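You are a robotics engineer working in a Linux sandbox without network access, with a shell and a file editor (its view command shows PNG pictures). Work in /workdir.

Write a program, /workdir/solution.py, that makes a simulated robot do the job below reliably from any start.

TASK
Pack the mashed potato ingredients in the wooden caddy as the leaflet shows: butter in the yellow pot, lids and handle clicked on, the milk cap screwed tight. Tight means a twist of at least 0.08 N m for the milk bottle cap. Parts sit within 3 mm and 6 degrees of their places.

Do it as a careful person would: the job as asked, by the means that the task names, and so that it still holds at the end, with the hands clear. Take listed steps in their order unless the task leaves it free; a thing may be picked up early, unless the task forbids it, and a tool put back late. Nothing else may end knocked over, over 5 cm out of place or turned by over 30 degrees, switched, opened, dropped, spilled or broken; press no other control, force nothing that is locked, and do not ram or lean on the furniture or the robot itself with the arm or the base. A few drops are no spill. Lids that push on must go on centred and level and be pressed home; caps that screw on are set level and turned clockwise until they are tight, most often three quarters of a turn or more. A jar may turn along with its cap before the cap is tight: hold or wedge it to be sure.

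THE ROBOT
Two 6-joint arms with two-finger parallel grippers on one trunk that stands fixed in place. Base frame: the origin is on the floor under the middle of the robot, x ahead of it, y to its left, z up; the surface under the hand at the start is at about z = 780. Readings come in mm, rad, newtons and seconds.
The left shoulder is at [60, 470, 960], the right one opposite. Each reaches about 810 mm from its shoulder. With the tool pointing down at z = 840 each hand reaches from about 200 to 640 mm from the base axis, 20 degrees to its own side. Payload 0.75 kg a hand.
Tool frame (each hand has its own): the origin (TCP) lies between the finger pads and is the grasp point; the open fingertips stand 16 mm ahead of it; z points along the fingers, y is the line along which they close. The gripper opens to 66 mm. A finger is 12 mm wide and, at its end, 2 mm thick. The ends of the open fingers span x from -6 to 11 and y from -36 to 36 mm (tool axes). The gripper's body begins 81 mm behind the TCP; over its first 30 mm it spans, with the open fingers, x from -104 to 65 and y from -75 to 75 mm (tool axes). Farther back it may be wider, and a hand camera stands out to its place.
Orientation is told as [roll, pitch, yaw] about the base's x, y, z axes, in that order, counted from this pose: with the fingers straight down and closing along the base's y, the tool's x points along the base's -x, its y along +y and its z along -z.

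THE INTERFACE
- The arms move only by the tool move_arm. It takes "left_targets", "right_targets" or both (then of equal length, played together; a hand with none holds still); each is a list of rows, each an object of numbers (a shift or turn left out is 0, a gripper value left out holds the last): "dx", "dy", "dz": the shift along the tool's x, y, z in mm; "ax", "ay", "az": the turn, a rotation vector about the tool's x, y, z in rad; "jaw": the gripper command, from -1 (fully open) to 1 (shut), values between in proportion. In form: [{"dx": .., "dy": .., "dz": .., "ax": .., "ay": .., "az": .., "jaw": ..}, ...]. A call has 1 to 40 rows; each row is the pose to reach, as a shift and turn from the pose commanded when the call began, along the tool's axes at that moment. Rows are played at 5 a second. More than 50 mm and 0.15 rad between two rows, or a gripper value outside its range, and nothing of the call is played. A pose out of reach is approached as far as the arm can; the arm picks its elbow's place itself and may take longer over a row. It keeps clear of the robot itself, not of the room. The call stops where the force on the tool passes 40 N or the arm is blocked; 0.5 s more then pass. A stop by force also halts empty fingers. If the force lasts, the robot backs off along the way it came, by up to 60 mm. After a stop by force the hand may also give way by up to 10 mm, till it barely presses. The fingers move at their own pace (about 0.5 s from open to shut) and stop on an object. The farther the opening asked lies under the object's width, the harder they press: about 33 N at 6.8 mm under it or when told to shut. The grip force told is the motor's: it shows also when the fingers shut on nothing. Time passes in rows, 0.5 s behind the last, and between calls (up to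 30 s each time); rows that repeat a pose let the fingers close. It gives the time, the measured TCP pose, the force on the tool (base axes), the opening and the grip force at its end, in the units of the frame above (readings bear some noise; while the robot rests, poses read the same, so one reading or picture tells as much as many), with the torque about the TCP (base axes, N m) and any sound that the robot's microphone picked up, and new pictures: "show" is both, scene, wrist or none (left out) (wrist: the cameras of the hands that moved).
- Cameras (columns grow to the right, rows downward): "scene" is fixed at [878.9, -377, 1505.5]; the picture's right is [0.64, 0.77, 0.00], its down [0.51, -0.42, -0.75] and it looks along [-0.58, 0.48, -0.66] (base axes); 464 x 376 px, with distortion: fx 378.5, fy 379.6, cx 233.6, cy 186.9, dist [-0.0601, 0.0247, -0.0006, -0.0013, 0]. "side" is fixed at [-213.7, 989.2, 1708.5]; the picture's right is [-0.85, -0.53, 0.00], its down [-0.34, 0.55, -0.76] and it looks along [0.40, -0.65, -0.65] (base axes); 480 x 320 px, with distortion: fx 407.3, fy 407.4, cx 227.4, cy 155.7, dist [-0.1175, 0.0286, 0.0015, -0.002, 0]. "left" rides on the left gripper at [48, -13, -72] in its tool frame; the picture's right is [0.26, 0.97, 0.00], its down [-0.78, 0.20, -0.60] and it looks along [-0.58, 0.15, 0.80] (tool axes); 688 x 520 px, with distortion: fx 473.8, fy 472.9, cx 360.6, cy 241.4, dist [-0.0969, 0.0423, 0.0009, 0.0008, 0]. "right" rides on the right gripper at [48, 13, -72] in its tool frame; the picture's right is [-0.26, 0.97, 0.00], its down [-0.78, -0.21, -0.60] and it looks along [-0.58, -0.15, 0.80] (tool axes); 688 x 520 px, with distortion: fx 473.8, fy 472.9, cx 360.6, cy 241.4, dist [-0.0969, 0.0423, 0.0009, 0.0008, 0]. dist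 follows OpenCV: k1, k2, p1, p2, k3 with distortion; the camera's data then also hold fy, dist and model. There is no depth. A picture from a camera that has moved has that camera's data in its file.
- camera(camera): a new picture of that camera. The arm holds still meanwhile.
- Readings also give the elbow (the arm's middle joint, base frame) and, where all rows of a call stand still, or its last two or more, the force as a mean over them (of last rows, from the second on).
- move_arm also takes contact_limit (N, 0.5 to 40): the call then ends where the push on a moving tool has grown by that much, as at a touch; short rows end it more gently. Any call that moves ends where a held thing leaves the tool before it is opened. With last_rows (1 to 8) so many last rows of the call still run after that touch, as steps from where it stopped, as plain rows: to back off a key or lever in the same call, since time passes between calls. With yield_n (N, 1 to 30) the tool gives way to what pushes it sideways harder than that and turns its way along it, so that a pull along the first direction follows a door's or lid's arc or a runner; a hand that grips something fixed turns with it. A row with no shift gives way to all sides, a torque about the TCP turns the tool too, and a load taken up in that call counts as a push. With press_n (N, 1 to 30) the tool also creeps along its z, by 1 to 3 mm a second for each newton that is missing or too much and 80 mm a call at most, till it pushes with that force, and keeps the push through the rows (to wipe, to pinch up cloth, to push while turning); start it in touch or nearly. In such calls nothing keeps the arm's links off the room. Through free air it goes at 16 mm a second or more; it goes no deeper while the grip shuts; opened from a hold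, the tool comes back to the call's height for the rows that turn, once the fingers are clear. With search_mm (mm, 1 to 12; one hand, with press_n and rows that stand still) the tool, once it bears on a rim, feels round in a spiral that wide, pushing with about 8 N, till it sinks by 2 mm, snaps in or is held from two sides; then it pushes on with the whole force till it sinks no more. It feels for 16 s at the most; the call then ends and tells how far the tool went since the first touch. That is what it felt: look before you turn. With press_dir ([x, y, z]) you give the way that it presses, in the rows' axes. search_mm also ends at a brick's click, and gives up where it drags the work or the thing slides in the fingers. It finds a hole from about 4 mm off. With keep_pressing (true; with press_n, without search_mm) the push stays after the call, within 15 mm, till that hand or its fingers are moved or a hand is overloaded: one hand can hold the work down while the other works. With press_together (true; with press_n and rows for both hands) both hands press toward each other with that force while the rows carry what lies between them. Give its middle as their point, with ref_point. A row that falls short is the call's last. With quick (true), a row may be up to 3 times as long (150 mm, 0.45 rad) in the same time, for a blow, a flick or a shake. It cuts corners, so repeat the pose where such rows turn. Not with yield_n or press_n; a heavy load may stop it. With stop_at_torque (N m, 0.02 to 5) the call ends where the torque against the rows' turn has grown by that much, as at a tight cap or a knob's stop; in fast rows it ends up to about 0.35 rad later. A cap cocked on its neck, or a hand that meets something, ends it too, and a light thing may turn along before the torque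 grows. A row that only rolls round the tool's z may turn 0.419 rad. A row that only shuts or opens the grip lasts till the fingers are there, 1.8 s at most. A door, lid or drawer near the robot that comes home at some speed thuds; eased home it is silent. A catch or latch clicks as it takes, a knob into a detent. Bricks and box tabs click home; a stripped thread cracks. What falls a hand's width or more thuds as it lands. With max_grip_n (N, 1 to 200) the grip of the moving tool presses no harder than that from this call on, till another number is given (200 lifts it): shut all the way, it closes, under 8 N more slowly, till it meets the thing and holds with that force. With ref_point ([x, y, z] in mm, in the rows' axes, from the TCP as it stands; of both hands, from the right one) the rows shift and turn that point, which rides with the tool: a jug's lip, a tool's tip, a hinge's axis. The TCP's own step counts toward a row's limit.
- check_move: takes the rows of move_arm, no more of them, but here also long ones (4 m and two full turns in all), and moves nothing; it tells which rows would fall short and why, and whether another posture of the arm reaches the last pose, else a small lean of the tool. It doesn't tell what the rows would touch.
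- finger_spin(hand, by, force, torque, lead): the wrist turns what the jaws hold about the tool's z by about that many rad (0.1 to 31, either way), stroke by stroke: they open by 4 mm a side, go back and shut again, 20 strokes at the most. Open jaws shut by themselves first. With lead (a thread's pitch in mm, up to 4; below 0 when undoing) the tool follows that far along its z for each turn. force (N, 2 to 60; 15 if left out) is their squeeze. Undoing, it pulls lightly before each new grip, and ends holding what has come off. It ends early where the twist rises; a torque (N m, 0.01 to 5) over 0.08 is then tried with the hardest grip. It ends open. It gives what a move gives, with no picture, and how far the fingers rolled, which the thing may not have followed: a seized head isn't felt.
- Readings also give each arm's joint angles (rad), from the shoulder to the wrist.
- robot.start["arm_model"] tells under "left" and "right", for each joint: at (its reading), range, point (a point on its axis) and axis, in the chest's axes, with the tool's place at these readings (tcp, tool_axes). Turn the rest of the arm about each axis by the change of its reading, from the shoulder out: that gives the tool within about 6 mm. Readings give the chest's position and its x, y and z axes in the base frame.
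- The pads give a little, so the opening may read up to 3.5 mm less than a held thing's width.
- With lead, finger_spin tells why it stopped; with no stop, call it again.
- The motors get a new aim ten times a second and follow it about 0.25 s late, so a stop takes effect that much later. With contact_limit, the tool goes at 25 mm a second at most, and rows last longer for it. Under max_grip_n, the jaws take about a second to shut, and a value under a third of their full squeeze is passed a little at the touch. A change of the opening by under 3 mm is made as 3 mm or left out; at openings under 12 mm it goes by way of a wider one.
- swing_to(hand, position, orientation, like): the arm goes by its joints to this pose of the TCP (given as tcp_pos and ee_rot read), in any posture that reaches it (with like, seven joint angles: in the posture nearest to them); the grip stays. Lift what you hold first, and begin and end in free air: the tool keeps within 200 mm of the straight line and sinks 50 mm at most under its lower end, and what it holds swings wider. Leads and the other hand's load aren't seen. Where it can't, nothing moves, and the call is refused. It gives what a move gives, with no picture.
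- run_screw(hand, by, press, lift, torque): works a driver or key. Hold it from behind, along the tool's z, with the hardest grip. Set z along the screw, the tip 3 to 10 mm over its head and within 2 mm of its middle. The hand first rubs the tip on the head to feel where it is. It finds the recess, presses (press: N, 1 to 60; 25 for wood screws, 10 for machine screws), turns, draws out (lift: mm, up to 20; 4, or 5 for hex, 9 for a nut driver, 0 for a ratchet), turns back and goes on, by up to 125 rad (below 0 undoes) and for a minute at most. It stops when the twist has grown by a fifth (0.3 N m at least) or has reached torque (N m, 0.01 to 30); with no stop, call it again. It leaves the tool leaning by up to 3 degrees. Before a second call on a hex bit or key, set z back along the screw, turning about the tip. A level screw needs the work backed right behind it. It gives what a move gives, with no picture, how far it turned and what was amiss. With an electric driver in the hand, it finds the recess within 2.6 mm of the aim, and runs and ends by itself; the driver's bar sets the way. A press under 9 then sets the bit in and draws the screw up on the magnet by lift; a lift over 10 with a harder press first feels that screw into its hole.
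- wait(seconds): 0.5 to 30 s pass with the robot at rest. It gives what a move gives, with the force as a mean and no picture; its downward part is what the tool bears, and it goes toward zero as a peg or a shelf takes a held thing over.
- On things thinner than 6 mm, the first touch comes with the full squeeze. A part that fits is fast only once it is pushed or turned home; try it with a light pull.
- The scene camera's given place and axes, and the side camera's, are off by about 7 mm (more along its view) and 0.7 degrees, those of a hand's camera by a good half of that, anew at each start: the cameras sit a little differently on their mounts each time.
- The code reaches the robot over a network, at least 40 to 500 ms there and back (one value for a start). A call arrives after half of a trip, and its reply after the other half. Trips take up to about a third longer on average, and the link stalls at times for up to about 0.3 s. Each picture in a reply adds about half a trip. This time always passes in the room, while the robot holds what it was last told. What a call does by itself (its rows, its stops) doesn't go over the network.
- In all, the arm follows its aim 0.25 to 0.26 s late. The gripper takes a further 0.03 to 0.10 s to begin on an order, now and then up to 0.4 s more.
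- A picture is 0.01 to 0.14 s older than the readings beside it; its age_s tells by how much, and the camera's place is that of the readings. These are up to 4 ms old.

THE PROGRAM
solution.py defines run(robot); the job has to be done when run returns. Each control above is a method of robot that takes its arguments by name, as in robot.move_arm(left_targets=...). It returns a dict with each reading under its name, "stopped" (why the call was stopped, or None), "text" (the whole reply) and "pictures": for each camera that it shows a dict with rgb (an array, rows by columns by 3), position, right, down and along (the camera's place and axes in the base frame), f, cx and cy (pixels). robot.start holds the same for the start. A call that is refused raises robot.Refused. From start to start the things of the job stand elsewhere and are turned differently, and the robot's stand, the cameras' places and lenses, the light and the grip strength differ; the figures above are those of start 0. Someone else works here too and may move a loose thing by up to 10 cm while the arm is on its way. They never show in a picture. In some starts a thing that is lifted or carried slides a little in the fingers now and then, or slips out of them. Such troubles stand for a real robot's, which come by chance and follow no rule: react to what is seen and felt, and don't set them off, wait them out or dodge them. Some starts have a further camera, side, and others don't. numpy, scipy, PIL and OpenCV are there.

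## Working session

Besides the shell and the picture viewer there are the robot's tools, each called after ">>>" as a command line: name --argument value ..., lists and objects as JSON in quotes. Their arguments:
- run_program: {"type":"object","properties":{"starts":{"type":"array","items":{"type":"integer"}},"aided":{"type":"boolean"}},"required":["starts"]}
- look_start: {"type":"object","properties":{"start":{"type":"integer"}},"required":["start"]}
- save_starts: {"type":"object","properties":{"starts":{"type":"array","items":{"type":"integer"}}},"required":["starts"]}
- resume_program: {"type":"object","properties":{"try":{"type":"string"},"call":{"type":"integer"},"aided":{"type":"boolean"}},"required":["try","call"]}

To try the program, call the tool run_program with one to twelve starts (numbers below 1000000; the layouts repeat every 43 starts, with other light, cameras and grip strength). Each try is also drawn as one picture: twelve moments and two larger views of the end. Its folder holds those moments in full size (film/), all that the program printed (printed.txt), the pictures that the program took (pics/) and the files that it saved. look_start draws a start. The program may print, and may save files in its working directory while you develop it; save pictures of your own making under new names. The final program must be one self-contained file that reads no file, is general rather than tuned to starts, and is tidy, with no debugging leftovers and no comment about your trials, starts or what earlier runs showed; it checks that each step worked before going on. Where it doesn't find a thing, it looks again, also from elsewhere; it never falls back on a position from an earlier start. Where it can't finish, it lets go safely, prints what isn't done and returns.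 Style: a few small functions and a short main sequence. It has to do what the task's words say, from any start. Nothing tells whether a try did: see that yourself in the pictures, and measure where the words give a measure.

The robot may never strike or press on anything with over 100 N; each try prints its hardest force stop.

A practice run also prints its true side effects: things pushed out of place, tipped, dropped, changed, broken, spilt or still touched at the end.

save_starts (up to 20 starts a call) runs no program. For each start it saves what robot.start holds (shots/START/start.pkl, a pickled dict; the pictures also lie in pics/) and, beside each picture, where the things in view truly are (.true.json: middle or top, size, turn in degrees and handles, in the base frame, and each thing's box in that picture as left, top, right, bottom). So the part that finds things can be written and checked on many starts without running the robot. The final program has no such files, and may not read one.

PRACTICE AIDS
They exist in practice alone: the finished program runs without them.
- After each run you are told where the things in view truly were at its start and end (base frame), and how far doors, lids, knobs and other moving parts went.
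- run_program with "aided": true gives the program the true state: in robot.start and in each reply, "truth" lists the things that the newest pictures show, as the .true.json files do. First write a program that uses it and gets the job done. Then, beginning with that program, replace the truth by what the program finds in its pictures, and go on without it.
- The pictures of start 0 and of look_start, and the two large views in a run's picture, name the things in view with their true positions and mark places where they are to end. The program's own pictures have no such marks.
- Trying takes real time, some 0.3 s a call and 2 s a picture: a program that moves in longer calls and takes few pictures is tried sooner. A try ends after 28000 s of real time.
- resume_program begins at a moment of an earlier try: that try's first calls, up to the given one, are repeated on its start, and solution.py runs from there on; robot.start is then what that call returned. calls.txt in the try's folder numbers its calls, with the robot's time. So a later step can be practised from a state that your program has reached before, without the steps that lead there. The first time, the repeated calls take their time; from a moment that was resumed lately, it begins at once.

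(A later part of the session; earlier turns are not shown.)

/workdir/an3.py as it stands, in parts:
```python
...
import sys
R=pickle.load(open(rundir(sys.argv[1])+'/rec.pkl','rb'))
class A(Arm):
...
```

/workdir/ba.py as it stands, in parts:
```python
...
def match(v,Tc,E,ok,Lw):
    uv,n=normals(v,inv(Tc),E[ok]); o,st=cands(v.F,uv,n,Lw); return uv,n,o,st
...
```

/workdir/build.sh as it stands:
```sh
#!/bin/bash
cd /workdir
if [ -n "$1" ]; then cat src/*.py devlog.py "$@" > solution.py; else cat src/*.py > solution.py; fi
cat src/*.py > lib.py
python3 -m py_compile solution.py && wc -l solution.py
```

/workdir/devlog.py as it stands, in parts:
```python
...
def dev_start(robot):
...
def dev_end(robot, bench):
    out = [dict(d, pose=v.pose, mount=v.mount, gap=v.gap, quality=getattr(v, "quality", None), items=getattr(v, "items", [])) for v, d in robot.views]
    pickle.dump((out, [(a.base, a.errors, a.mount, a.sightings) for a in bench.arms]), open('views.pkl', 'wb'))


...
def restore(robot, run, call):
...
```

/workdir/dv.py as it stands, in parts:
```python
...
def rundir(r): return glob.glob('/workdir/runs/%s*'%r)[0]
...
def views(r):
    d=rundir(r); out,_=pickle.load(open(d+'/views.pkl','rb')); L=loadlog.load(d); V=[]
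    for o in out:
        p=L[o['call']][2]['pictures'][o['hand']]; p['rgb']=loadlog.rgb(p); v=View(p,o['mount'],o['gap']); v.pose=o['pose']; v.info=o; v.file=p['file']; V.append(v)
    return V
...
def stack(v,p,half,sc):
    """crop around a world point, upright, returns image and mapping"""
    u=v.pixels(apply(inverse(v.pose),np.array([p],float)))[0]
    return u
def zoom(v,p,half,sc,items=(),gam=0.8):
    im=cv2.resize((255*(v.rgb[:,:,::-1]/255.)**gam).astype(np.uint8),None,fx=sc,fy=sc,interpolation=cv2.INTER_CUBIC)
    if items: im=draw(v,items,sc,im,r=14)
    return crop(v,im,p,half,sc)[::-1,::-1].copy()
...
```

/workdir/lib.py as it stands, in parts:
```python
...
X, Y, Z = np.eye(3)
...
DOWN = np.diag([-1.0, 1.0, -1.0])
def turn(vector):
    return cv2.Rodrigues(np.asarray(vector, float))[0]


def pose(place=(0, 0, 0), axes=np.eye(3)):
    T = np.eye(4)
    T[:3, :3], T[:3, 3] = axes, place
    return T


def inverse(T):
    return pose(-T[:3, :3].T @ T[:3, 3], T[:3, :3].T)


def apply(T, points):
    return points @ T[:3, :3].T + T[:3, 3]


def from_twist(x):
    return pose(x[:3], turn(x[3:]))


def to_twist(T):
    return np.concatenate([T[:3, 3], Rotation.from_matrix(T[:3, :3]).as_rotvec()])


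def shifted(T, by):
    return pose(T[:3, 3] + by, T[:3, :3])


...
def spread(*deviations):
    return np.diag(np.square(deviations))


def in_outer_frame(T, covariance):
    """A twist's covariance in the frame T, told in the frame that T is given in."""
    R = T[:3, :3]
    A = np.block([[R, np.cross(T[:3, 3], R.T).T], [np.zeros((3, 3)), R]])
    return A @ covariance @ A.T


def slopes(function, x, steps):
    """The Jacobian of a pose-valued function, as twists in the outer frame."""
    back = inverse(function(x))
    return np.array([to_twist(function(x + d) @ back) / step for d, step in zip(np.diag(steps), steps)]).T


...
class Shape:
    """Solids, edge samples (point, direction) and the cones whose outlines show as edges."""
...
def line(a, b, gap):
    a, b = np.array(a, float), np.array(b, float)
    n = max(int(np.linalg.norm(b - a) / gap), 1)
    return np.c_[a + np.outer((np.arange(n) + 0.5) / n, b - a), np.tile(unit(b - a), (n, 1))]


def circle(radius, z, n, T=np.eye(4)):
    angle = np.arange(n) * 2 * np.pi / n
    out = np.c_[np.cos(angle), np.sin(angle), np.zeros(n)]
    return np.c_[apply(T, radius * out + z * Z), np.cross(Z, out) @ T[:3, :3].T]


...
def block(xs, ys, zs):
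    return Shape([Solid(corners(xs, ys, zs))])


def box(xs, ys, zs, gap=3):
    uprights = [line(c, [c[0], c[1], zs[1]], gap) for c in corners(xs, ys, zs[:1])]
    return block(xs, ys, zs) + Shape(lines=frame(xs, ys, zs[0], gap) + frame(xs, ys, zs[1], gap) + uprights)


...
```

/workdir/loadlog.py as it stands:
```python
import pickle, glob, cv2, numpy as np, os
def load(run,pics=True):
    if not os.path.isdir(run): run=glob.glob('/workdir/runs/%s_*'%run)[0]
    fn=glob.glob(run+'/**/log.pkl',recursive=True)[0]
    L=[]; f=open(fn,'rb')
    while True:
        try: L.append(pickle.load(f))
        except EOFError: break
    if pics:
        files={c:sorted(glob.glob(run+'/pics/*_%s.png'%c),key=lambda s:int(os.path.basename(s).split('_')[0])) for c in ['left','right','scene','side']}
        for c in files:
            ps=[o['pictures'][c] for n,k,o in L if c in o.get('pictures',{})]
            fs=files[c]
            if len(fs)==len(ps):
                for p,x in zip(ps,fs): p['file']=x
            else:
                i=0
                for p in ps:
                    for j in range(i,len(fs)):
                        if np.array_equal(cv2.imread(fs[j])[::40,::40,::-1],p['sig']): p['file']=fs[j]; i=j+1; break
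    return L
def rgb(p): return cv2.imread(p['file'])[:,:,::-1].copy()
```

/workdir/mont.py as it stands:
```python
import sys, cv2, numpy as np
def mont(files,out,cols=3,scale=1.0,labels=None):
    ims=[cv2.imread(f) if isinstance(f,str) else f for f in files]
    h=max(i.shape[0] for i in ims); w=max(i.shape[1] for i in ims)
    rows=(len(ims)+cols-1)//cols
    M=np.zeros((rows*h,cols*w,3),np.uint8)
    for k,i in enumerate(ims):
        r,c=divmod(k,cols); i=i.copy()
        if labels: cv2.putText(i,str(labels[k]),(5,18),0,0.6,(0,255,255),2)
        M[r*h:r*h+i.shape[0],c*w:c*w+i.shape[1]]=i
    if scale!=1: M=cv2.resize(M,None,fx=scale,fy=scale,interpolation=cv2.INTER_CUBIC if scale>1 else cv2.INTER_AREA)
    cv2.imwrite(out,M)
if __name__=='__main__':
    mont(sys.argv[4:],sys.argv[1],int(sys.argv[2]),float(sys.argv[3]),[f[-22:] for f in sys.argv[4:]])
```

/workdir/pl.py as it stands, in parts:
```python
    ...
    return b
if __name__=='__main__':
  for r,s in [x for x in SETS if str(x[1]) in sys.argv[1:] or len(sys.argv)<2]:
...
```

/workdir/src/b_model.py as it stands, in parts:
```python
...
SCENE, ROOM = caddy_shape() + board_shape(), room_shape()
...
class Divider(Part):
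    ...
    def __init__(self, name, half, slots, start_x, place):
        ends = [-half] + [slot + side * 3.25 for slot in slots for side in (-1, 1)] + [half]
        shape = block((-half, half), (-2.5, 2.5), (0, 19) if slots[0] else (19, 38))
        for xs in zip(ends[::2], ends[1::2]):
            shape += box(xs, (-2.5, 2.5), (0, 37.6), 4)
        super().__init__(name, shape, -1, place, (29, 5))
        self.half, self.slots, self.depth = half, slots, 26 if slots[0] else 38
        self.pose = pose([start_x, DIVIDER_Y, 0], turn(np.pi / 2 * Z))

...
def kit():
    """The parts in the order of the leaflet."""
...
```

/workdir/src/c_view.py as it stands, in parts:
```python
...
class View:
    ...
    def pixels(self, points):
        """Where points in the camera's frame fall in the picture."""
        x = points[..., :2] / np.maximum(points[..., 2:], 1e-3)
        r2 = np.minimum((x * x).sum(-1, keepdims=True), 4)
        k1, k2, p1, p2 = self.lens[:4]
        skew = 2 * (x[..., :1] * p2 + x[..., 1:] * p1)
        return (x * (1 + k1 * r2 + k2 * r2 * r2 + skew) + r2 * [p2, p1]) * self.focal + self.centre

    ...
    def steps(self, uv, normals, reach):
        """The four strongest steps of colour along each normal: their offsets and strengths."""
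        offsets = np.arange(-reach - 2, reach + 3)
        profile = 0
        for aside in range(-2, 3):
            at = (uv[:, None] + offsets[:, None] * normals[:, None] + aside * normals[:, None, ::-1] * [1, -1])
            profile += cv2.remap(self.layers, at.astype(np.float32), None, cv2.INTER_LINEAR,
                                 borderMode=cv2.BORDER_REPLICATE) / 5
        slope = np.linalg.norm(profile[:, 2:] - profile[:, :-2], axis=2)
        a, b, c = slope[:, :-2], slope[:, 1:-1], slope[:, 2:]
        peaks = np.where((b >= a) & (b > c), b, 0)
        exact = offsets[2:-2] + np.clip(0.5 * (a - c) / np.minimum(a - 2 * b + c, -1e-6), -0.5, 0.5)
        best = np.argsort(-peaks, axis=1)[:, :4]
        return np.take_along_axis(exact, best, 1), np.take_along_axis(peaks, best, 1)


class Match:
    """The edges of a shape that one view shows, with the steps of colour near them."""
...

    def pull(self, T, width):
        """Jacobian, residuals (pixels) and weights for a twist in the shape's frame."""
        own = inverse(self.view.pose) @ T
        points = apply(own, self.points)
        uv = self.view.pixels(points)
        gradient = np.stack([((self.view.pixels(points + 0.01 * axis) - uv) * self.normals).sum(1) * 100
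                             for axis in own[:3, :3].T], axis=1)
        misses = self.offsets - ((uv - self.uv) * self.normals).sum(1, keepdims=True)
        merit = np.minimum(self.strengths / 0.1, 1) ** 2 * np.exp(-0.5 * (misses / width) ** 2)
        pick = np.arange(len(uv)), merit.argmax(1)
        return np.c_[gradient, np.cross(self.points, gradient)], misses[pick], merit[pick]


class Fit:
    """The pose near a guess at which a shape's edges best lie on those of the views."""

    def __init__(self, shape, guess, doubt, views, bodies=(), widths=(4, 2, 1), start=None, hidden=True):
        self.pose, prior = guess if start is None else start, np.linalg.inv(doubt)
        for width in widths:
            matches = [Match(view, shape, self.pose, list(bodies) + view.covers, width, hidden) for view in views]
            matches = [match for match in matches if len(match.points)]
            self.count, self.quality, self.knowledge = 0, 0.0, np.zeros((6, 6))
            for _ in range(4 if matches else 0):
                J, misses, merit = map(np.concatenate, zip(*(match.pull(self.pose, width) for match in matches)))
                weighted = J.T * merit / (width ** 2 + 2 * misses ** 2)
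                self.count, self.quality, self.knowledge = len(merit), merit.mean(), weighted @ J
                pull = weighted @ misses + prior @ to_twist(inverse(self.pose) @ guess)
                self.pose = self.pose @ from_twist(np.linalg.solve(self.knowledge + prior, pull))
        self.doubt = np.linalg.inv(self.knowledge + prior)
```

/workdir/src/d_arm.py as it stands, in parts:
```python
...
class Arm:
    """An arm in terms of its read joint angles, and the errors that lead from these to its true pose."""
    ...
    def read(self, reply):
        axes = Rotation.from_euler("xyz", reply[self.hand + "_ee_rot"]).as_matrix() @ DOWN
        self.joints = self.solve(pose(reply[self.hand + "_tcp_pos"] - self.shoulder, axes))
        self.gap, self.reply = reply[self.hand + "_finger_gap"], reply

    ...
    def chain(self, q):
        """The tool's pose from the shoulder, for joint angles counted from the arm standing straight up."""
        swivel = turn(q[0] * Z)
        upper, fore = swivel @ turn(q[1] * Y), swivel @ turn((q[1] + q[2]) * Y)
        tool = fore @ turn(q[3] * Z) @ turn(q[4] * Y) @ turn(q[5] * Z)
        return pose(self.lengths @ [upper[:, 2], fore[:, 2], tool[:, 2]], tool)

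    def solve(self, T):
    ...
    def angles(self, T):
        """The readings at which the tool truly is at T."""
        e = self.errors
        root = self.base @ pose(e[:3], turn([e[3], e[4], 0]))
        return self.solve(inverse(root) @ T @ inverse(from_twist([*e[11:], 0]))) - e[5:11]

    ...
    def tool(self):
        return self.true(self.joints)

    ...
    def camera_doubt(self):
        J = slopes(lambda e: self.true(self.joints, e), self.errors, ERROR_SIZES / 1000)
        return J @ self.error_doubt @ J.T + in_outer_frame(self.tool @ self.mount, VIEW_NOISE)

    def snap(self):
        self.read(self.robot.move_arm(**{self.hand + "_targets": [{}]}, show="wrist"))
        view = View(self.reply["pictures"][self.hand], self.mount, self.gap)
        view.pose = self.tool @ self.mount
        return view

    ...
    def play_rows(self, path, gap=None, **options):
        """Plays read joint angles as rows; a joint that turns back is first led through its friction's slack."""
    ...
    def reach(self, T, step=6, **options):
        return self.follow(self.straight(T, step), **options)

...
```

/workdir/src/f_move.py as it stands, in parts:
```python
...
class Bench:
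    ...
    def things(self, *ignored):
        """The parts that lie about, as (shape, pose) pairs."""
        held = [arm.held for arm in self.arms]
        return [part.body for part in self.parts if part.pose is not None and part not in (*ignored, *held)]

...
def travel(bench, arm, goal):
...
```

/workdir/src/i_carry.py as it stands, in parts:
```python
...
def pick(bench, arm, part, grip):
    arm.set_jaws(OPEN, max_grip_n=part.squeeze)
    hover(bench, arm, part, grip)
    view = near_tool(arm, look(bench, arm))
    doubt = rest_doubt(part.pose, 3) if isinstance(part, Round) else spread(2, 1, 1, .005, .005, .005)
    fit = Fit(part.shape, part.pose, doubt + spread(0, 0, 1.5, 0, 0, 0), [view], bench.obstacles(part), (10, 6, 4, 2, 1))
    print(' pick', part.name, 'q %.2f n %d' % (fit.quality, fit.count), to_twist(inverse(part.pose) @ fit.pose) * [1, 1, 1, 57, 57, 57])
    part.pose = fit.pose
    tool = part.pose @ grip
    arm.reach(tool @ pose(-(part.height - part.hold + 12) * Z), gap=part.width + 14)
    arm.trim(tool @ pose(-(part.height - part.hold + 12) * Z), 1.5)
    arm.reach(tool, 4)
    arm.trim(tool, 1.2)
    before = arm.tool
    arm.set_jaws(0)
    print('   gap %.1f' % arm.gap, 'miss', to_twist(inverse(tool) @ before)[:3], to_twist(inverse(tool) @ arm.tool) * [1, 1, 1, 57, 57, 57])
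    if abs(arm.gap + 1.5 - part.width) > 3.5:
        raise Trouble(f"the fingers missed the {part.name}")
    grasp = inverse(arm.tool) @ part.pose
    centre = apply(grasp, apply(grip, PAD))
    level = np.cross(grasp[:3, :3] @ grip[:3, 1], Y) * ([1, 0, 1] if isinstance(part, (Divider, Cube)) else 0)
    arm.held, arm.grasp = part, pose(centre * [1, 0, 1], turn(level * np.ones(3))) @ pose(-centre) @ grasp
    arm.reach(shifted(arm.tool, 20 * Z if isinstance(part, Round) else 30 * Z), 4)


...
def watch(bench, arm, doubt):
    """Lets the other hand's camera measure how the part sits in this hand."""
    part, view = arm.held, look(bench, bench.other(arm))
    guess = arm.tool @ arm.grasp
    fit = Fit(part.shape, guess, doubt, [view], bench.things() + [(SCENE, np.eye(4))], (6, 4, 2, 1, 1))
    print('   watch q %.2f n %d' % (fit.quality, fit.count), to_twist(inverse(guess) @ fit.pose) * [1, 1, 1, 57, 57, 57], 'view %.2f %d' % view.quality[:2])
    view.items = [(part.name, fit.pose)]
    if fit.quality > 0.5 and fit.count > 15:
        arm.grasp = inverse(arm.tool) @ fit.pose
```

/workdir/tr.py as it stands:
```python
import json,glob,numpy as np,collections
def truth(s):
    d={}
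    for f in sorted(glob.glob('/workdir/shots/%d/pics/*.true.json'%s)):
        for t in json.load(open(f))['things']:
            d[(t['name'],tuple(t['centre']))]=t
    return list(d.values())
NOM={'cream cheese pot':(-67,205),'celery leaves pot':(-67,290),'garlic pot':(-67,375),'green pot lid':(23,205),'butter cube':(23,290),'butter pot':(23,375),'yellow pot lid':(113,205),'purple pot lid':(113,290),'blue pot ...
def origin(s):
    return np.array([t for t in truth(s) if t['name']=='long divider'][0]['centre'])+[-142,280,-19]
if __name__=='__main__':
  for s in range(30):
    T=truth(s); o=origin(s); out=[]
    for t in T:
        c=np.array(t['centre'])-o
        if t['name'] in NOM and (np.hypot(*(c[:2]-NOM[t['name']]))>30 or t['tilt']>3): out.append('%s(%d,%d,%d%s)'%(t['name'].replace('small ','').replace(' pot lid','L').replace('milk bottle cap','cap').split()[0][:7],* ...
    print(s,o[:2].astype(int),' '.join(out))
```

View /workdir/v/a.png

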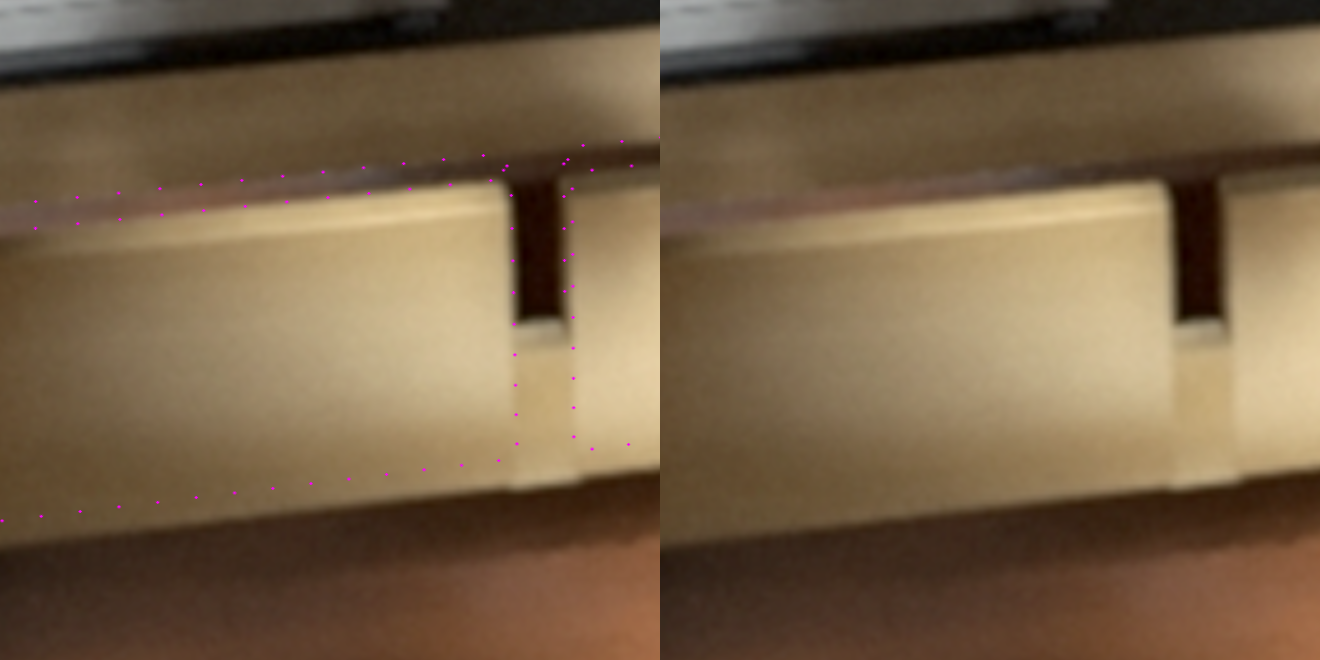

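```bash
cd /workdir && python3 - <<'E'
s=open('src/c_view.py').read()
old=s[s.index('    def pull(self, T, width):'):s.index('class Fit:')]
new='''    def misses(self, T):
        """The Jacobian for a twist in the shape's frame, and the ways (pixels) to the steps with their weights."""
        own = inverse(self.view.pose) @ T
        points = apply(own, self.points)
        uv = self.view.pixels(points)
        gradient = np.stack([((self.view.pixels(points + 0.01 * axis) - uv) * self.normals).sum(1) * 100
                             for axis in own[:3, :3].T], axis=1)
        misses = self.offsets - ((uv - self.uv) * self.normals).sum(1, keepdims=True)
        return np.c_[gradient, np.cross(self.points, gradient)], misses, np.minimum(self.strengths / 0.1, 1) ** 2


def descend(J, misses, weights, twists, middle, prior, width):
    """One step of a robust fit from each twist: the new twists, the old ones' merits and what the edges tell."""
    misses = misses - (twists @ J.T)[..., None]
    merits = weights * np.exp(-0.5 * (misses / width) ** 2)
    misses, merits = np.take_along_axis(misses, merits.argmax(2)[..., None], 2)[..., 0], merits.max(2)
    weighted = J.T * (merits / (width ** 2 + 2 * misses ** 2))[:, None]
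    pull = weighted @ misses[..., None] + prior @ (middle - twists)[..., None]
    return twists + np.linalg.solve(weighted @ J + prior, pull)[..., 0], merits.mean(1), weighted @ J


'''
s=s.replace(old,new)
s=s[:s.index('class Fit:')]+'''class Fit:
    """The pose near a guess at which a shape's edges best lie on those of the views; widths are in pixels."""

    def __init__(self, shape, guess, doubt, views, bodies=(), widths=(4, 2, 1), start=None, hidden=True, tries=0):
        self.pose, prior = guess if start is None else start, np.linalg.inv(doubt)
        self.count, self.quality, self.knowledge = 0, 0.0, np.zeros((6, 6))
        for k, width in enumerate(widths):
            matches = [Match(view, shape, self.pose, list(bodies) + view.covers, width, hidden) for view in views]
            matches = [match for match in matches if len(match.points)]
            if not matches:
                break
            rows = list(map(np.concatenate, zip(*(match.misses(self.pose) for match in matches))))
            twists, narrowing = np.zeros((1, 6)), [width] * 4
            if tries and k == 0:
                twists = np.random.default_rng(0).multivariate_normal(twists[0], doubt, tries)
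                narrowing = np.geomspace(max(width / 3, 2), 1, 8)
            for near in narrowing:
                twists, merits, told = descend(*rows, twists, to_twist(inverse(self.pose) @ guess), prior, near)
            best = np.argmax(merits - 0.003 * ((twists @ prior) * twists).sum(1))
            self.pose = self.pose @ from_twist(twists[best])
            self.count, self.quality, self.knowledge = len(rows[0]), merits[best], told[best]
        self.doubt = np.linalg.inv(self.knowledge + prior)
'''
s=s.replace("best = np.argsort(-peaks, axis=1)[:, :4]","best = np.argsort(-peaks, axis=1)[:, :5]").replace("The four strongest","The five strongest")
open('src/c_view.py','w').write(s)
s=open('src/b_model.py').read()
s=s.replace('''        shape = block((-half, half), (-2.5, 2.5), (0, 19) if slots[0] else (19, 38))
        for xs in zip(ends[::2], ends[1::2]):
            shape += box(xs, (-2.5, 2.5), (0, 37.6), 4)
''','''        bridge, shape = (0.2, 19) if slots[0] else (19, 37.8), Shape()
        for k, xs in enumerate(zip(ends, ends[1:])):
            shape += box(xs, (-2.5, 2.5), bridge if k % 2 else (0.2, 37.8), 4)
''')
open('src/b_model.py','w').write(s)
s=open('src/i_carry.py').read()
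s=s.replace("(6, 4, 2, 1, 1))","(7, 2, 1), tries=100)").replace("(10, 6, 4, 2, 1))","(12, 3, 2, 1), tries=100)")
open('src/i_carry.py','w').write(s)
E
./build.sh t_b.py && python3 - <<'E'
from dv import *
import time
V=views('014'); v=V[-1]; K={p.name:p for p in kit()}
T=v.info['items'][0][1]@from_twist(-np.array([-1.23,1,.49,-.21/57,.23/57,-.18/57])); t=time.time()
f=Fit(K['long divider'].shape,T,spread(2,2,2,.02,.02,.02),[v],[(SCENE,np.eye(4))],(7,2,1),tries=100)
print(time.time()-t,f.quality,f.count,f.pose[:3,3],to_twist(inverse(T)@f.pose)*[1,1,1,57,57,57],np.sqrt(np.diag(f.doubt))*[1,1,1,57,57,57])
E
python3 fi.py 14 9
```

```text
1269 solution.py
0.03857016563415527 0.6241220490913537 213 [-1.11 -0.8  39.82] [-1.17  1.96 -3.31  0.8   0.28 -0.56] [0.13 0.35 0.29 0.42 0.26 0.35]Traceback (most recent call last):
  File "/workdir/fi.py", line 12, in <module>
    A=sorted(F+L[:4],key=lambda x:-x[0]); p.pose=A[0][1]; c=apply(p.pose,Z*p.height/2); tilt=np.degrees(np.arccos(p.pose[2,2].clip(-1,1)))
             ~^~~~~~
TypeError: can only concatenate tuple (not "list") to tuple
```

>>> resume_program --try "013_start6" --call 67 --aided true

```text
start 6: the program ran to its end; ended at 261 s after 35 calls; force stops 0; side effects: caddy long is still touched; caddy long does not stay where it was left; picture: runs/015_start6/film.png
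truly, at the start (base frame, mm): long divider middle [560.0, -330.0, 811.0], turned -90.0 degrees; short divider middle [515.0, -330.0, 811.0], turned -90.0 degrees; short divider middle [470.0, -330.0, 811.0], turned -90.0 degrees; garlic pot middle [344.0, 320.0, 820.0], turned -33.0 degrees; celery leaves pot middle [353.0, 240.0, 820.0], turned -90.0 degrees; cream cheese pot middle [353.0, 155.0, 820.0], turned -90.0 degrees; butter pot middle [455.0, 351.0, 820.0], turned 156.0 degrees; butter cube middle [443.0, 240.0, 804.0], turned -78.0 degrees; small milk bottle middle [363.0, -245.0, 837.0], turned -90.0 degrees; salt shaker middle [408.0, -370.0, 823.0], turned -90.0 degrees; pepper shaker middle [408.0, -432.0, 823.0], turned -90.0 degrees; purple pot lid middle [533.0, 240.0, 798.0], turned -90.0 degrees; green pot lid middle [443.0, 155.0, 798.0], turned -90.0 degrees; blue pot lid middle [533.0, 325.0, 798.0], turned -90.0 degrees; yellow pot lid middle [533.0, 155.0, 798.0], turned -90.0 degrees; milk bottle cap middle [348.0, -315.0, 799.0], turned -90.0 degrees
truly, at the end (base frame, mm): long divider middle [420.0, -46.0, 848.0], turned -90.0 degrees; short divider middle [515.0, -330.0, 811.0], turned -90.0 degrees; short divider middle [470.0, -330.0, 811.0], turned -90.0 degrees; garlic pot middle [344.0, 320.0, 820.0], turned -33.0 degrees; celery leaves pot middle [353.0, 240.0, 820.0], turned -90.0 degrees; cream cheese pot middle [353.0, 155.0, 820.0], turned -90.0 degrees; butter pot middle [455.0, 351.0, 820.0], turned 156.0 degrees; butter cube middle [443.0, 240.0, 804.0], turned -78.0 degrees; small milk bottle middle [363.0, -245.0, 837.0], turned -90.0 degrees; salt shaker middle [408.0, -370.0, 823.0], turned -90.0 degrees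; pepper shaker middle [408.0, -432.0, 823.0], turned -90.0 degrees; purple pot lid middle [533.0, 240.0, 798.0], turned -90.0 degrees; green pot lid middle [443.0, 155.0, 798.0], turned -90.0 degrees; blue pot lid middle [533.0, 325.0, 798.0], turned -90.0 degrees; yellow pot lid middle [533.0, 155.0, 798.0], turned -90.0 degrees; milk bottle cap middle [348.0, -315.0, 799.0], turned -90.0 degrees
 pick long divider q 0.68 n 146 [-0.65  0.51 -0.33 -0.04 -0.1  -0.  ]
   gap 3.9 miss [ 0.15 -0.26  1.98] [ 0.25 -0.56  0.87  0.05 -0.17  0.11]
   above    [ 1.34 -1.94 35.   -0.39 -0.05 -0.16] F [1. 1. 0.] gap 3.8  right joints allow a turn about the tool's z of: [3.665, -2.269]
   watch q 0.64 n 205 [-1.94  2.19 -1.49  1.09  0.11 -0.42] view 0.64 436
   watch q 0.71 n 158 [-0.3   0.28 -1.18 -0.28  0.45 -0.49] view 0.76 478
   watch q 0.68 n 233 [ 0.21  0.76 -0.3   0.58 -0.23  0.23] view 0.75 426
   above    [-0.67  1.3  32.03  0.99  0.28 -0.84] F [1. 1. 0.] gap 3.8  right joints allow a turn about the tool's z of: [3.665, -2.269]
   low      [-1.38  1.74 20.75  0.6   0.56 -0.14] F [ 5.  5. -1.] gap 3.8  right joints allow a turn about the tool's z of: [3.665, -2.269]
   trim     [-0.01 -0.34 29.56 -0.07 -0.09  0.07] F [-1. -0. -2.] gap 3.8  right joints allow a turn about the tool's z of: [3.665, -2.269]
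   watch q 0.44 n 231 [ 1.33 -2.99  0.15  0.05 -0.26 -0.11] view 0.75 409
   seen     [-0.01 -0.34 29.56 -0.07 -0.09  0.07] F [-1. -0. -2.] gap 3.8  right joints allow a turn about the tool's z of: [3.665, -2.269]
   down     [ 3.11 -0.89 24.56 -0.55 -0.79  0.19] F [2. 2. 2.] gap 3.8  right joints allow a turn about the tool's z of: [3.665, -2.269]
   watch q 0.66 n 229 [ 0.72 -2.04  4.33 -0.1  -0.03 -0.27] view 0.75 402
   seen     [ 3.78 -2.89 28.92 -0.66 -0.82 -0.08] F [2. 2. 2.] gap 3.8  right joints allow a turn about the tool's z of: [3.665, -2.269]
time: 259.1
left_tcp_pos: [305.5, 73.1, 960.4]
left_ee_rot: [0.089, -0.373, -0.988]
left_force: [1.7, -2.3, 0.1]
left_torque: [0.05, -0.03, 0.02]
left_finger_gap: 66.0
left_finger_force: 0.0
left_joint angles: [1.066, 0.18, 0.0, 1.726, -0.154, 0.876, 0.171]
left_elbow: [114.0, 371.9, 1245.0]
right_tcp_pos: [418.6, -42.4, 869.0]
right_ee_rot: [-0.035, -0.037, 1.599]
right_force: [1.5, 2.1, 1.6]
right_torque: [-0.1, 0.07, -0.01]
right_finger_gap: 3.8
right_finger_force: 32.8
right_joint angles: [0.874, 0.785, 0.0, 0.99, -0.003, 1.316, -0.724]
right_elbow: [223.2, -274.9, 1130.1]
right joints allow a turn about the tool's z of: [3.665, -2.269]
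chest position: [-0.0, -0.1, 960.1]
chest axes: [[1.0, 0.0, 0.0], [0.0, 1.0, 0.0], [0.0, 0.0, 1.0]]
```

```bash
cd /workdir && cat > fr.py <<'E'
from dv import *
d=rundir('010'); L=loadlog.load(d,False); rec=pickle.load(open(d+'/rec.pkl','rb'))
class R: start=L[0][2]
import numpy as np
R.start['pictures']['right']['rgb']=None
arm=Arm(R,'right')
by={o['time']:o for n,k,o in L if 'time' in o}
def jac(q):
    J=slopes(arm.chain,q,np.full(6,1e-5)); p=arm.chain(q)[:3,3]
    return np.vstack([(J[:3]+np.cross(J[3:].T,p).T)/1000,J[3:]])
lag=[];tau=[];tags=[];Q=[];dq=[];da=[]
for tag,goal,a0,a1,q0,q1,t in rec:
    o=by[t]; w=np.r_[o['right_force'],o['right_torque']]
    lag.append((a1-q1)*1000); tau.append(jac(q1).T@w); tags.append(tag); Q.append(q1); dq.append((q1-q0)*1000); da.append((a1-a0)*1000)
lag,tau,Q,dq,da=map(np.array,(lag,tau,Q,dq,da))
if __name__=='__main__':
  F=np.c_[np.ones(len(Q)),np.sin(Q[:,1]),np.sin(Q[:,1]+Q[:,2])]
  for j in range(6):
    A=np.c_[tau[:,j],F]; x=np.linalg.lstsq(A,lag[:,j],rcond=None)[0]; print(j+1,x,'res %.2f'%np.std(A@x-lag[:,j]),'lag sd %.1f'%lag[:,j].std(),'tau sd %.2f'%tau[:,j].std(), 'tau range',np.percentile(tau[:,j],[2,98]))
  import matplotlib; matplotlib.use('Agg'); import matplotlib.pyplot as P
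  f,ax=P.subplots(3,6,figsize=(18,9))
  sm=np.array([t not in('arc','wait') for t in tags]); w=np.array([t=='wait' for t in tags])
  for j in range(6):
    ax[0,j].plot(tau[:,j],lag[:,j],'.',ms=3); ax[0,j].set_title('j%d lag vs tau'%(j+1))
    pre=lag[:,j]+dq[:,j]
    ax[1,j].plot(pre[sm],dq[sm,j],'.',ms=3); ax[1,j].plot(pre[w],dq[w,j],'r+'); ax[1,j].set_title('move vs (aim-q before)'); ax[1,j].grid()
    ax[2,j].plot(dq[sm,j],lag[sm,j],'.',ms=3); ax[2,j].set_title('lag after vs move'); ax[2,j].grid()
  P.tight_layout(); P.savefig('v/a.png',dpi=80)
E
python3 fr.py
```

```text
1 [ -1.38  30.35   6.06 -36.  ] res 2.74 lag sd 2.8 tau sd 0.24 tau range [-0.52  0.52]
2 [ -4.62  93.35 -22.55 -91.96] res 16.95 lag sd 18.0 tau sd 0.62 tau range [-1.02  1.22]
3 [ -4.45   5.7   14.25 -16.36] res 9.93 lag sd 11.4 tau sd 1.14 tau range [-2.03  1.94]
4 [1.06 5.14 1.45 3.17] res 5.31 lag sd 5.3 tau sd 0.10 tau range [-0.21  0.2 ]
5 [  1.51   9.33 -10.89  -0.21] res 6.59 lag sd 7.0 tau sd 0.83 tau range [-1.86  1.45]
6 [-42.22  44.59  16.68 -60.02] res 4.39 lag sd 5.0 tau sd 0.02 tau range [-0.05  0.05]Traceback (most recent call last):
  File "/workdir/fr.py", line 20, in <module>
    import matplotlib; matplotlib.use('Agg'); import matplotlib.pyplot as P
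    ^^^^^^^^^^^^^^^^^
ModuleNotFoundError: No module named 'matplotlib'
```

```bash
cd /workdir && cat > plot.py <<'E'
import numpy as np, cv2
def scatter(series,title='',size=(300,260),lines=False):
    W,H=size; im=np.full((H,W,3),255,np.uint8)
    X=np.concatenate([np.ravel(s[0]) for s in series]); Y=np.concatenate([np.ravel(s[1]) for s in series])
    x0,x1,y0,y1=X.min(),X.max(),Y.min(),Y.max(); x0,x1=x0-(x1-x0)*.03-1e-9,x1+(x1-x0)*.03; y0,y1=y0-(y1-y0)*.05-1e-9,y1+(y1-y0)*.08
    def ticks(a,b):
        s=10**np.floor(np.log10((b-a)/3)); s*=5 if (b-a)/s>18 else 2 if (b-a)/s>8 else 1
        return np.arange(np.ceil(a/s),b/s)*s
    px=lambda x:(np.asarray(x)-x0)/(x1-x0)*(W-1); py=lambda y:(y1-np.asarray(y))/(y1-y0)*(H-1)
    for t in ticks(x0,x1): cv2.line(im,(int(px(t)),0),(int(px(t)),H),(150,)*3 if abs(t)<1e-9 else (225,)*3); cv2.putText(im,'%g'%round(t,4),(int(px(t))-8,H-4),0,.35,(0,0,0))
    for t in ticks(y0,y1): cv2.line(im,(0,int(py(t))),(W,int(py(t))),(150,)*3 if abs(t)<1e-9 else (225,)*3); cv2.putText(im,'%g'%round(t,4),(2,int(py(t))+3),0,.35,(0,0,0))
    for s,c in zip(series,[(200,0,0),(0,0,230),(0,150,0),(200,0,200),(0,160,200),(0,0,0)]):
        P=np.c_[px(s[0]),py(s[1])].astype(np.int32)
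        for p in P: cv2.circle(im,tuple(map(int,p)),1,c,-1)
        if lines: cv2.polylines(im,[P],False,c,1,cv2.LINE_AA)
    cv2.putText(im,title,(40,12),0,.45,(0,0,0)); cv2.rectangle(im,(0,0),(W-1,H-1),(0,0,0)); return im
E
python3 - <<'E'
import re
s=open('fr.py').read(); s=s[:s.index("  import matplotlib")]; open('fr.py','w').write(s)
from fr import *
from plot import scatter
sm=np.array([t not in('arc','wait') for t in tags]); w=np.array([t=='wait' for t in tags]); ims=[]
for j in range(5): ims.append(scatter([(tau[:,j],lag[:,j])],'j%d lag vs tau'%(j+1)))
for j in range(5):
    pre=lag[:,j]+dq[:,j]; ims.append(scatter([(pre[sm].clip(-45,45),dq[sm,j].clip(-20,20)),(pre[w],dq[w,j])],'move vs push'))
for j in range(5): ims.append(scatter([(dq[sm,j].clip(-25,25),lag[sm,j])],'lag after vs move'))
mont(ims,'v/a.png',5)
E
```

```text
(no output)
```

View /workdir/v/a.png

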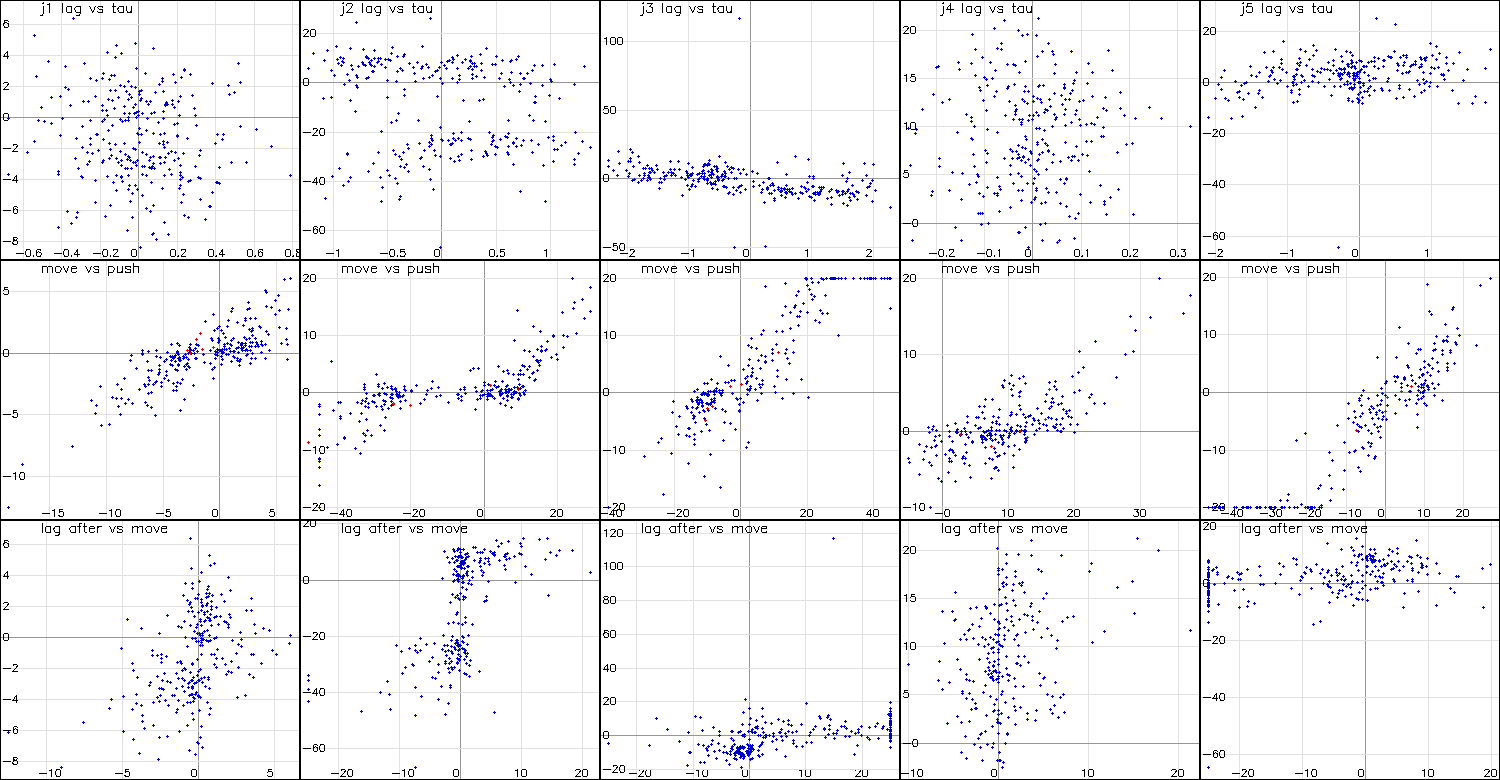

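```bash
cd /workdir && python3 - <<'E'
from dv import *
V=views('015'); K={p.name:p for p in kit()}; ims=[]
for v in V[2:6]:
    T=v.info['items'][0][1]; print(to_twist(T)[:3],T[2,:3])
    ims.append(zoom(v,np.array([0,40,40.]),330,2,[(K['long divider'].shape,T,(255,0,255)),(SCENE,np.eye(4))])[100:-100])
mont(ims,'v/a.png',2)
E
```

```text
[-0.54 -0.89 39.32] [-0.01  0.01  1.  ]
[-1.3  -0.67 39.03] [-0.01  0.02  1.  ]
[ 3.33  1.32 36.71] [ 0.01 -0.    1.  ]
[ 2.89  3.78 35.92] [ 0.01 -0.01  1.  ]
```

View /workdir/v/a.png

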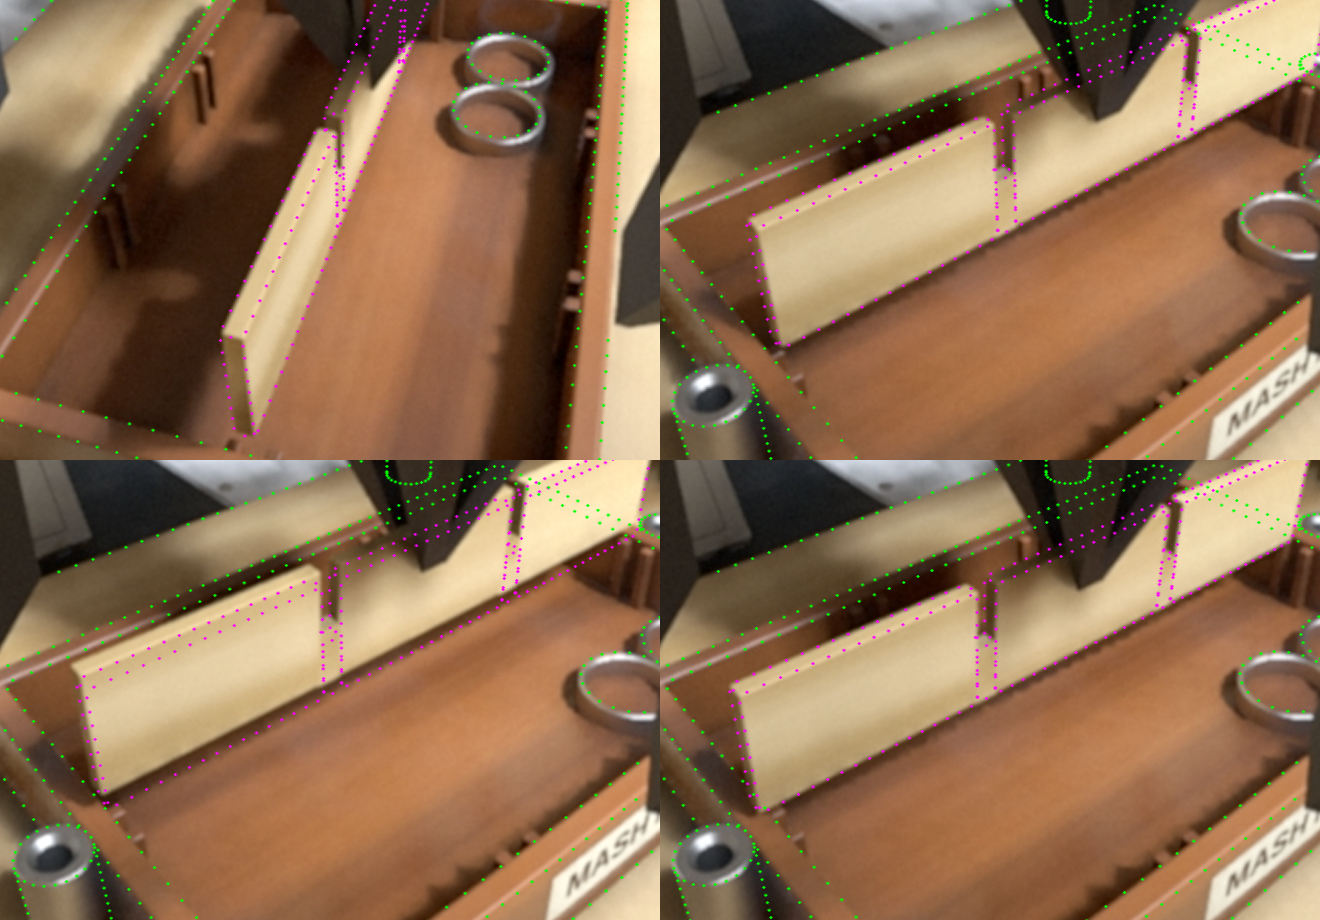

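```bash
cd /workdir && cat > t_b.py <<'E'


def run(robot):
    robot = dev_start(robot); bench = restore(robot, '013', 67)
    Arm.learn = lambda *a: None
    Arm.camera_doubt = lambda arm: in_outer_frame(arm.tool, spread(3, 3, 4, .015, .015, .015))
    def check(label):
        view = arm.snap()
        fit = Fit(SCENE, np.eye(4), arm.camera_doubt(), [view], bench.things(), (12, 3, 2, 1), tries=100)
        true = inverse(fit.pose) @ arm.tool
        d = np.r_[true[:3, 3] - arm.tool[:3, 3], to_twist(true @ inverse(arm.tool))[3:] * 1000]
        J = slopes(arm.true, arm.joints, np.full(6, 1e-5))
        print('%-7s z %.1f' % (label, arm.tool[2, 3]), 'q%.2f' % fit.quality, np.round(d, 1), 'dq', np.round(1000 * np.linalg.solve(J, to_twist(true @ inverse(arm.tool)))), 'F', np.round(arm.reply['right_force']))
    try:
        arm = bench.arms[1]
        T = pose([60, -160, 40], turn(1.9 * Z) @ DOWN)
        travel(bench, arm, arm.angles(shifted(T, 40 * Z))); check('high')
        arm.reach(T); check('down')
        arm.reach(shifted(T, -15 * Z)); check('down')
        arm.reach(T); check('up')
        robot.wait(seconds=20); check('waited')
        arm.reach(shifted(T, -15 * Z)); check('down')
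        for f in (2, 5, 12):
            arm.play_rows([arm.joints] * 8, press_n=f); check('press%d' % f)
            arm.reach(shifted(T, -12 * Z)); check('up')
            arm.reach(shifted(T, -18 * Z)); check('down')
        arm.reach(shifted(T, 30 * Z)); check('up')
        arm.reach(T); check('down')
        for d in (X, Y, -X, -Y):
            arm.reach(shifted(T, 12 * d)); arm.reach(T); check('side')
    finally:
        dev_end(robot, bench)
E
./build.sh t_b.py
```

```text
1275 solution.py
```

>>> resume_program --try "013_start6" --call 67 --aided true

```text
start 6: the program ran to its end; ended at 291 s after 47 calls; force stops 0; side effects: none; picture: runs/016_start6/film.png
truly, at the start (base frame, mm): long divider middle [560.0, -330.0, 811.0], turned -90.0 degrees; short divider middle [515.0, -330.0, 811.0], turned -90.0 degrees; short divider middle [470.0, -330.0, 811.0], turned -90.0 degrees; garlic pot middle [344.0, 320.0, 820.0], turned -33.0 degrees; celery leaves pot middle [353.0, 240.0, 820.0], turned -90.0 degrees; cream cheese pot middle [353.0, 155.0, 820.0], turned -90.0 degrees; butter pot middle [455.0, 351.0, 820.0], turned 156.0 degrees; butter cube middle [443.0, 240.0, 804.0], turned -78.0 degrees; small milk bottle middle [363.0, -245.0, 837.0], turned -90.0 degrees; salt shaker middle [408.0, -370.0, 823.0], turned -90.0 degrees; pepper shaker middle [408.0, -432.0, 823.0], turned -90.0 degrees; purple pot lid middle [533.0, 240.0, 798.0], turned -90.0 degrees; green pot lid middle [443.0, 155.0, 798.0], turned -90.0 degrees; blue pot lid middle [533.0, 325.0, 798.0], turned -90.0 degrees; yellow pot lid middle [533.0, 155.0, 798.0], turned -90.0 degrees; milk bottle cap middle [348.0, -315.0, 799.0], turned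 -90.0 degrees
truly, at the end (base frame, mm): long divider middle [560.0, -330.0, 811.0], turned -90.0 degrees; short divider middle [515.0, -330.0, 811.0], turned -90.0 degrees; short divider middle [470.0, -330.0, 811.0], turned -90.0 degrees; garlic pot middle [344.0, 320.0, 820.0], turned -33.0 degrees; celery leaves pot middle [353.0, 240.0, 820.0], turned -90.0 degrees; cream cheese pot middle [353.0, 155.0, 820.0], turned -90.0 degrees; butter pot middle [455.0, 351.0, 820.0], turned 156.0 degrees; butter cube middle [443.0, 240.0, 804.0], turned -78.0 degrees; small milk bottle middle [363.0, -245.0, 837.0], turned -90.0 degrees; salt shaker middle [408.0, -370.0, 823.0], turned -90.0 degrees; pepper shaker middle [408.0, -432.0, 823.0], turned -90.0 degrees; purple pot lid middle [533.0, 240.0, 798.0], turned -90.0 degrees; green pot lid middle [443.0, 155.0, 798.0], turned -90.0 degrees; blue pot lid middle [533.0, 325.0, 798.0], turned -90.0 degrees; yellow pot lid middle [533.0, 155.0, 798.0], turned -90.0 degrees; milk bottle cap middle [348.0, -315.0, 799.0], turned -90.0 degrees
high    z 78.1 q0.77 [-0.2  1.2 -0.3  0.8 -1.4 -0.8] dq [ 2.  1. -0. -0. -2.  3.] F [ 1.  0. -0.]
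down    z 41.8 q0.73 [-0.1  0.7 -0.8 18.6 -2.1  3.4] dq [ -5.  -5.  12.  17. -19. -16.] F [ 0. -0.  2.]
down    z 25.7 q0.76 [ 0.2  1.4 -1.1 15.9 -2.2  3.2] dq [ -3.  -2.   7.  14. -16. -13.] F [ 1. -0.  1.]
up      z 31.9 q0.75 [ 0.3  1.4 -1.3 18.2  2.2  5.1] dq [ -5.   1.   4.  18. -12. -18.] F [-0.  0. -2.]
waited  z 38.6 q0.75 [ 0.1  1.2 -1.2 17.5  1.6  4.4] dq [ -5.  -1.   6.  18. -13. -17.] F [ 2.  1. -2.]
down    z 25.0 q0.78 [-0.   1.4 -1.2 16.  -0.7  3. ] dq [ -3.  -1.   7.  15. -15. -13.] F [-0. -0.  1.]
press2  z 14.0 q0.79 [-0.   1.6 -1.2 15.5  0.7  3.9] dq [ -3.  -0.   5.  16. -12. -15.] F [ 1. -1.  1.]
up      z 20.2 q0.74 [ 0.1  1.6 -1.2 15.7  1.7  6.9] dq [ -3.   1.   3.  16. -11. -18.] F [-0. -0. -2.]
down    z 22.9 q0.77 [ 0.2  1.7 -1.2 16.6 -0.4  3.7] dq [ -3.  -0.   5.  16. -14. -15.] F [ 5.  3. -1.]
press5  z 17.9 q0.77 [ 0.   1.9 -1.1 16.4 -0.6  3.6] dq [ -2.  -0.   5.  17. -14. -14.] F [2. 0. 2.]
up      z 20.6 q0.79 [ 0.3  1.6 -1.3 18.2  3.7  8.7] dq [ -5.   2.   2.  20. -10. -23.] F [-1. -1. -1.]
down    z 21.4 q0.78 [ 0.2  1.6 -1.5 15.2  1.2  5.8] dq [ -3.   1.   3.  16. -11. -16.] F [-2. -2.  0.]
press12 z 12.8 q0.78 [-0.3  2.  -0.8 15.9  0.4  3. ] dq [ -2.  -1.   5.  16. -12. -13.] F [-4. -2. 20.]
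up      z 12.9 q0.79 [-0.1  1.6 -1.2 14.6  0.8  5.4] dq [ -2.   0.   4.  15. -12. -15.] F [2. 2. 1.]
down    z 12.8 q0.70 [ 0.4  1.2 -0.7 13.7 -0.8  5.7] dq [ -3.  -1.   4.  13. -11. -15.] F [4. 2. 0.]
up      z 63.4 q0.73 [-0.6  1.1 -0.5  2.2 -3.3 -1.5] dq [ 2. -2.  5.  0. -7.  4.] F [ 1.  0. -2.]
down    z 47.8 q0.70 [-0.3  0.5 -1.  18.8 -4.5  1.3] dq [ -4.  -7.  17.  15. -23. -12.] F [1. 1. 2.]
side    z 33.7 q0.76 [ 0.6  0.9 -0.8 18.7  1.9  7.1] dq [ -6.  -1.   5.  19. -12. -22.] F [ 5.  3. -1.]
side    z 38.7 q0.72 [-0.1  1.2 -1.  18.  -0.1  4.8] dq [ -4.  -3.   9.  17. -16. -17.] F [ 5.  4. -2.]
side    z 45.8 q0.72 [-0.1  0.7 -0.7 18.  -3.9  1.9] dq [ -4.  -6.  14.  15. -21. -13.] F [-5. -3. -0.]
side    z 36.9 q0.74 [ 0.4  0.6 -0.7 16.9  1.   6.6] dq [ -5.  -2.   6.  17. -13. -20.] F [-4. -3.  1.]
```

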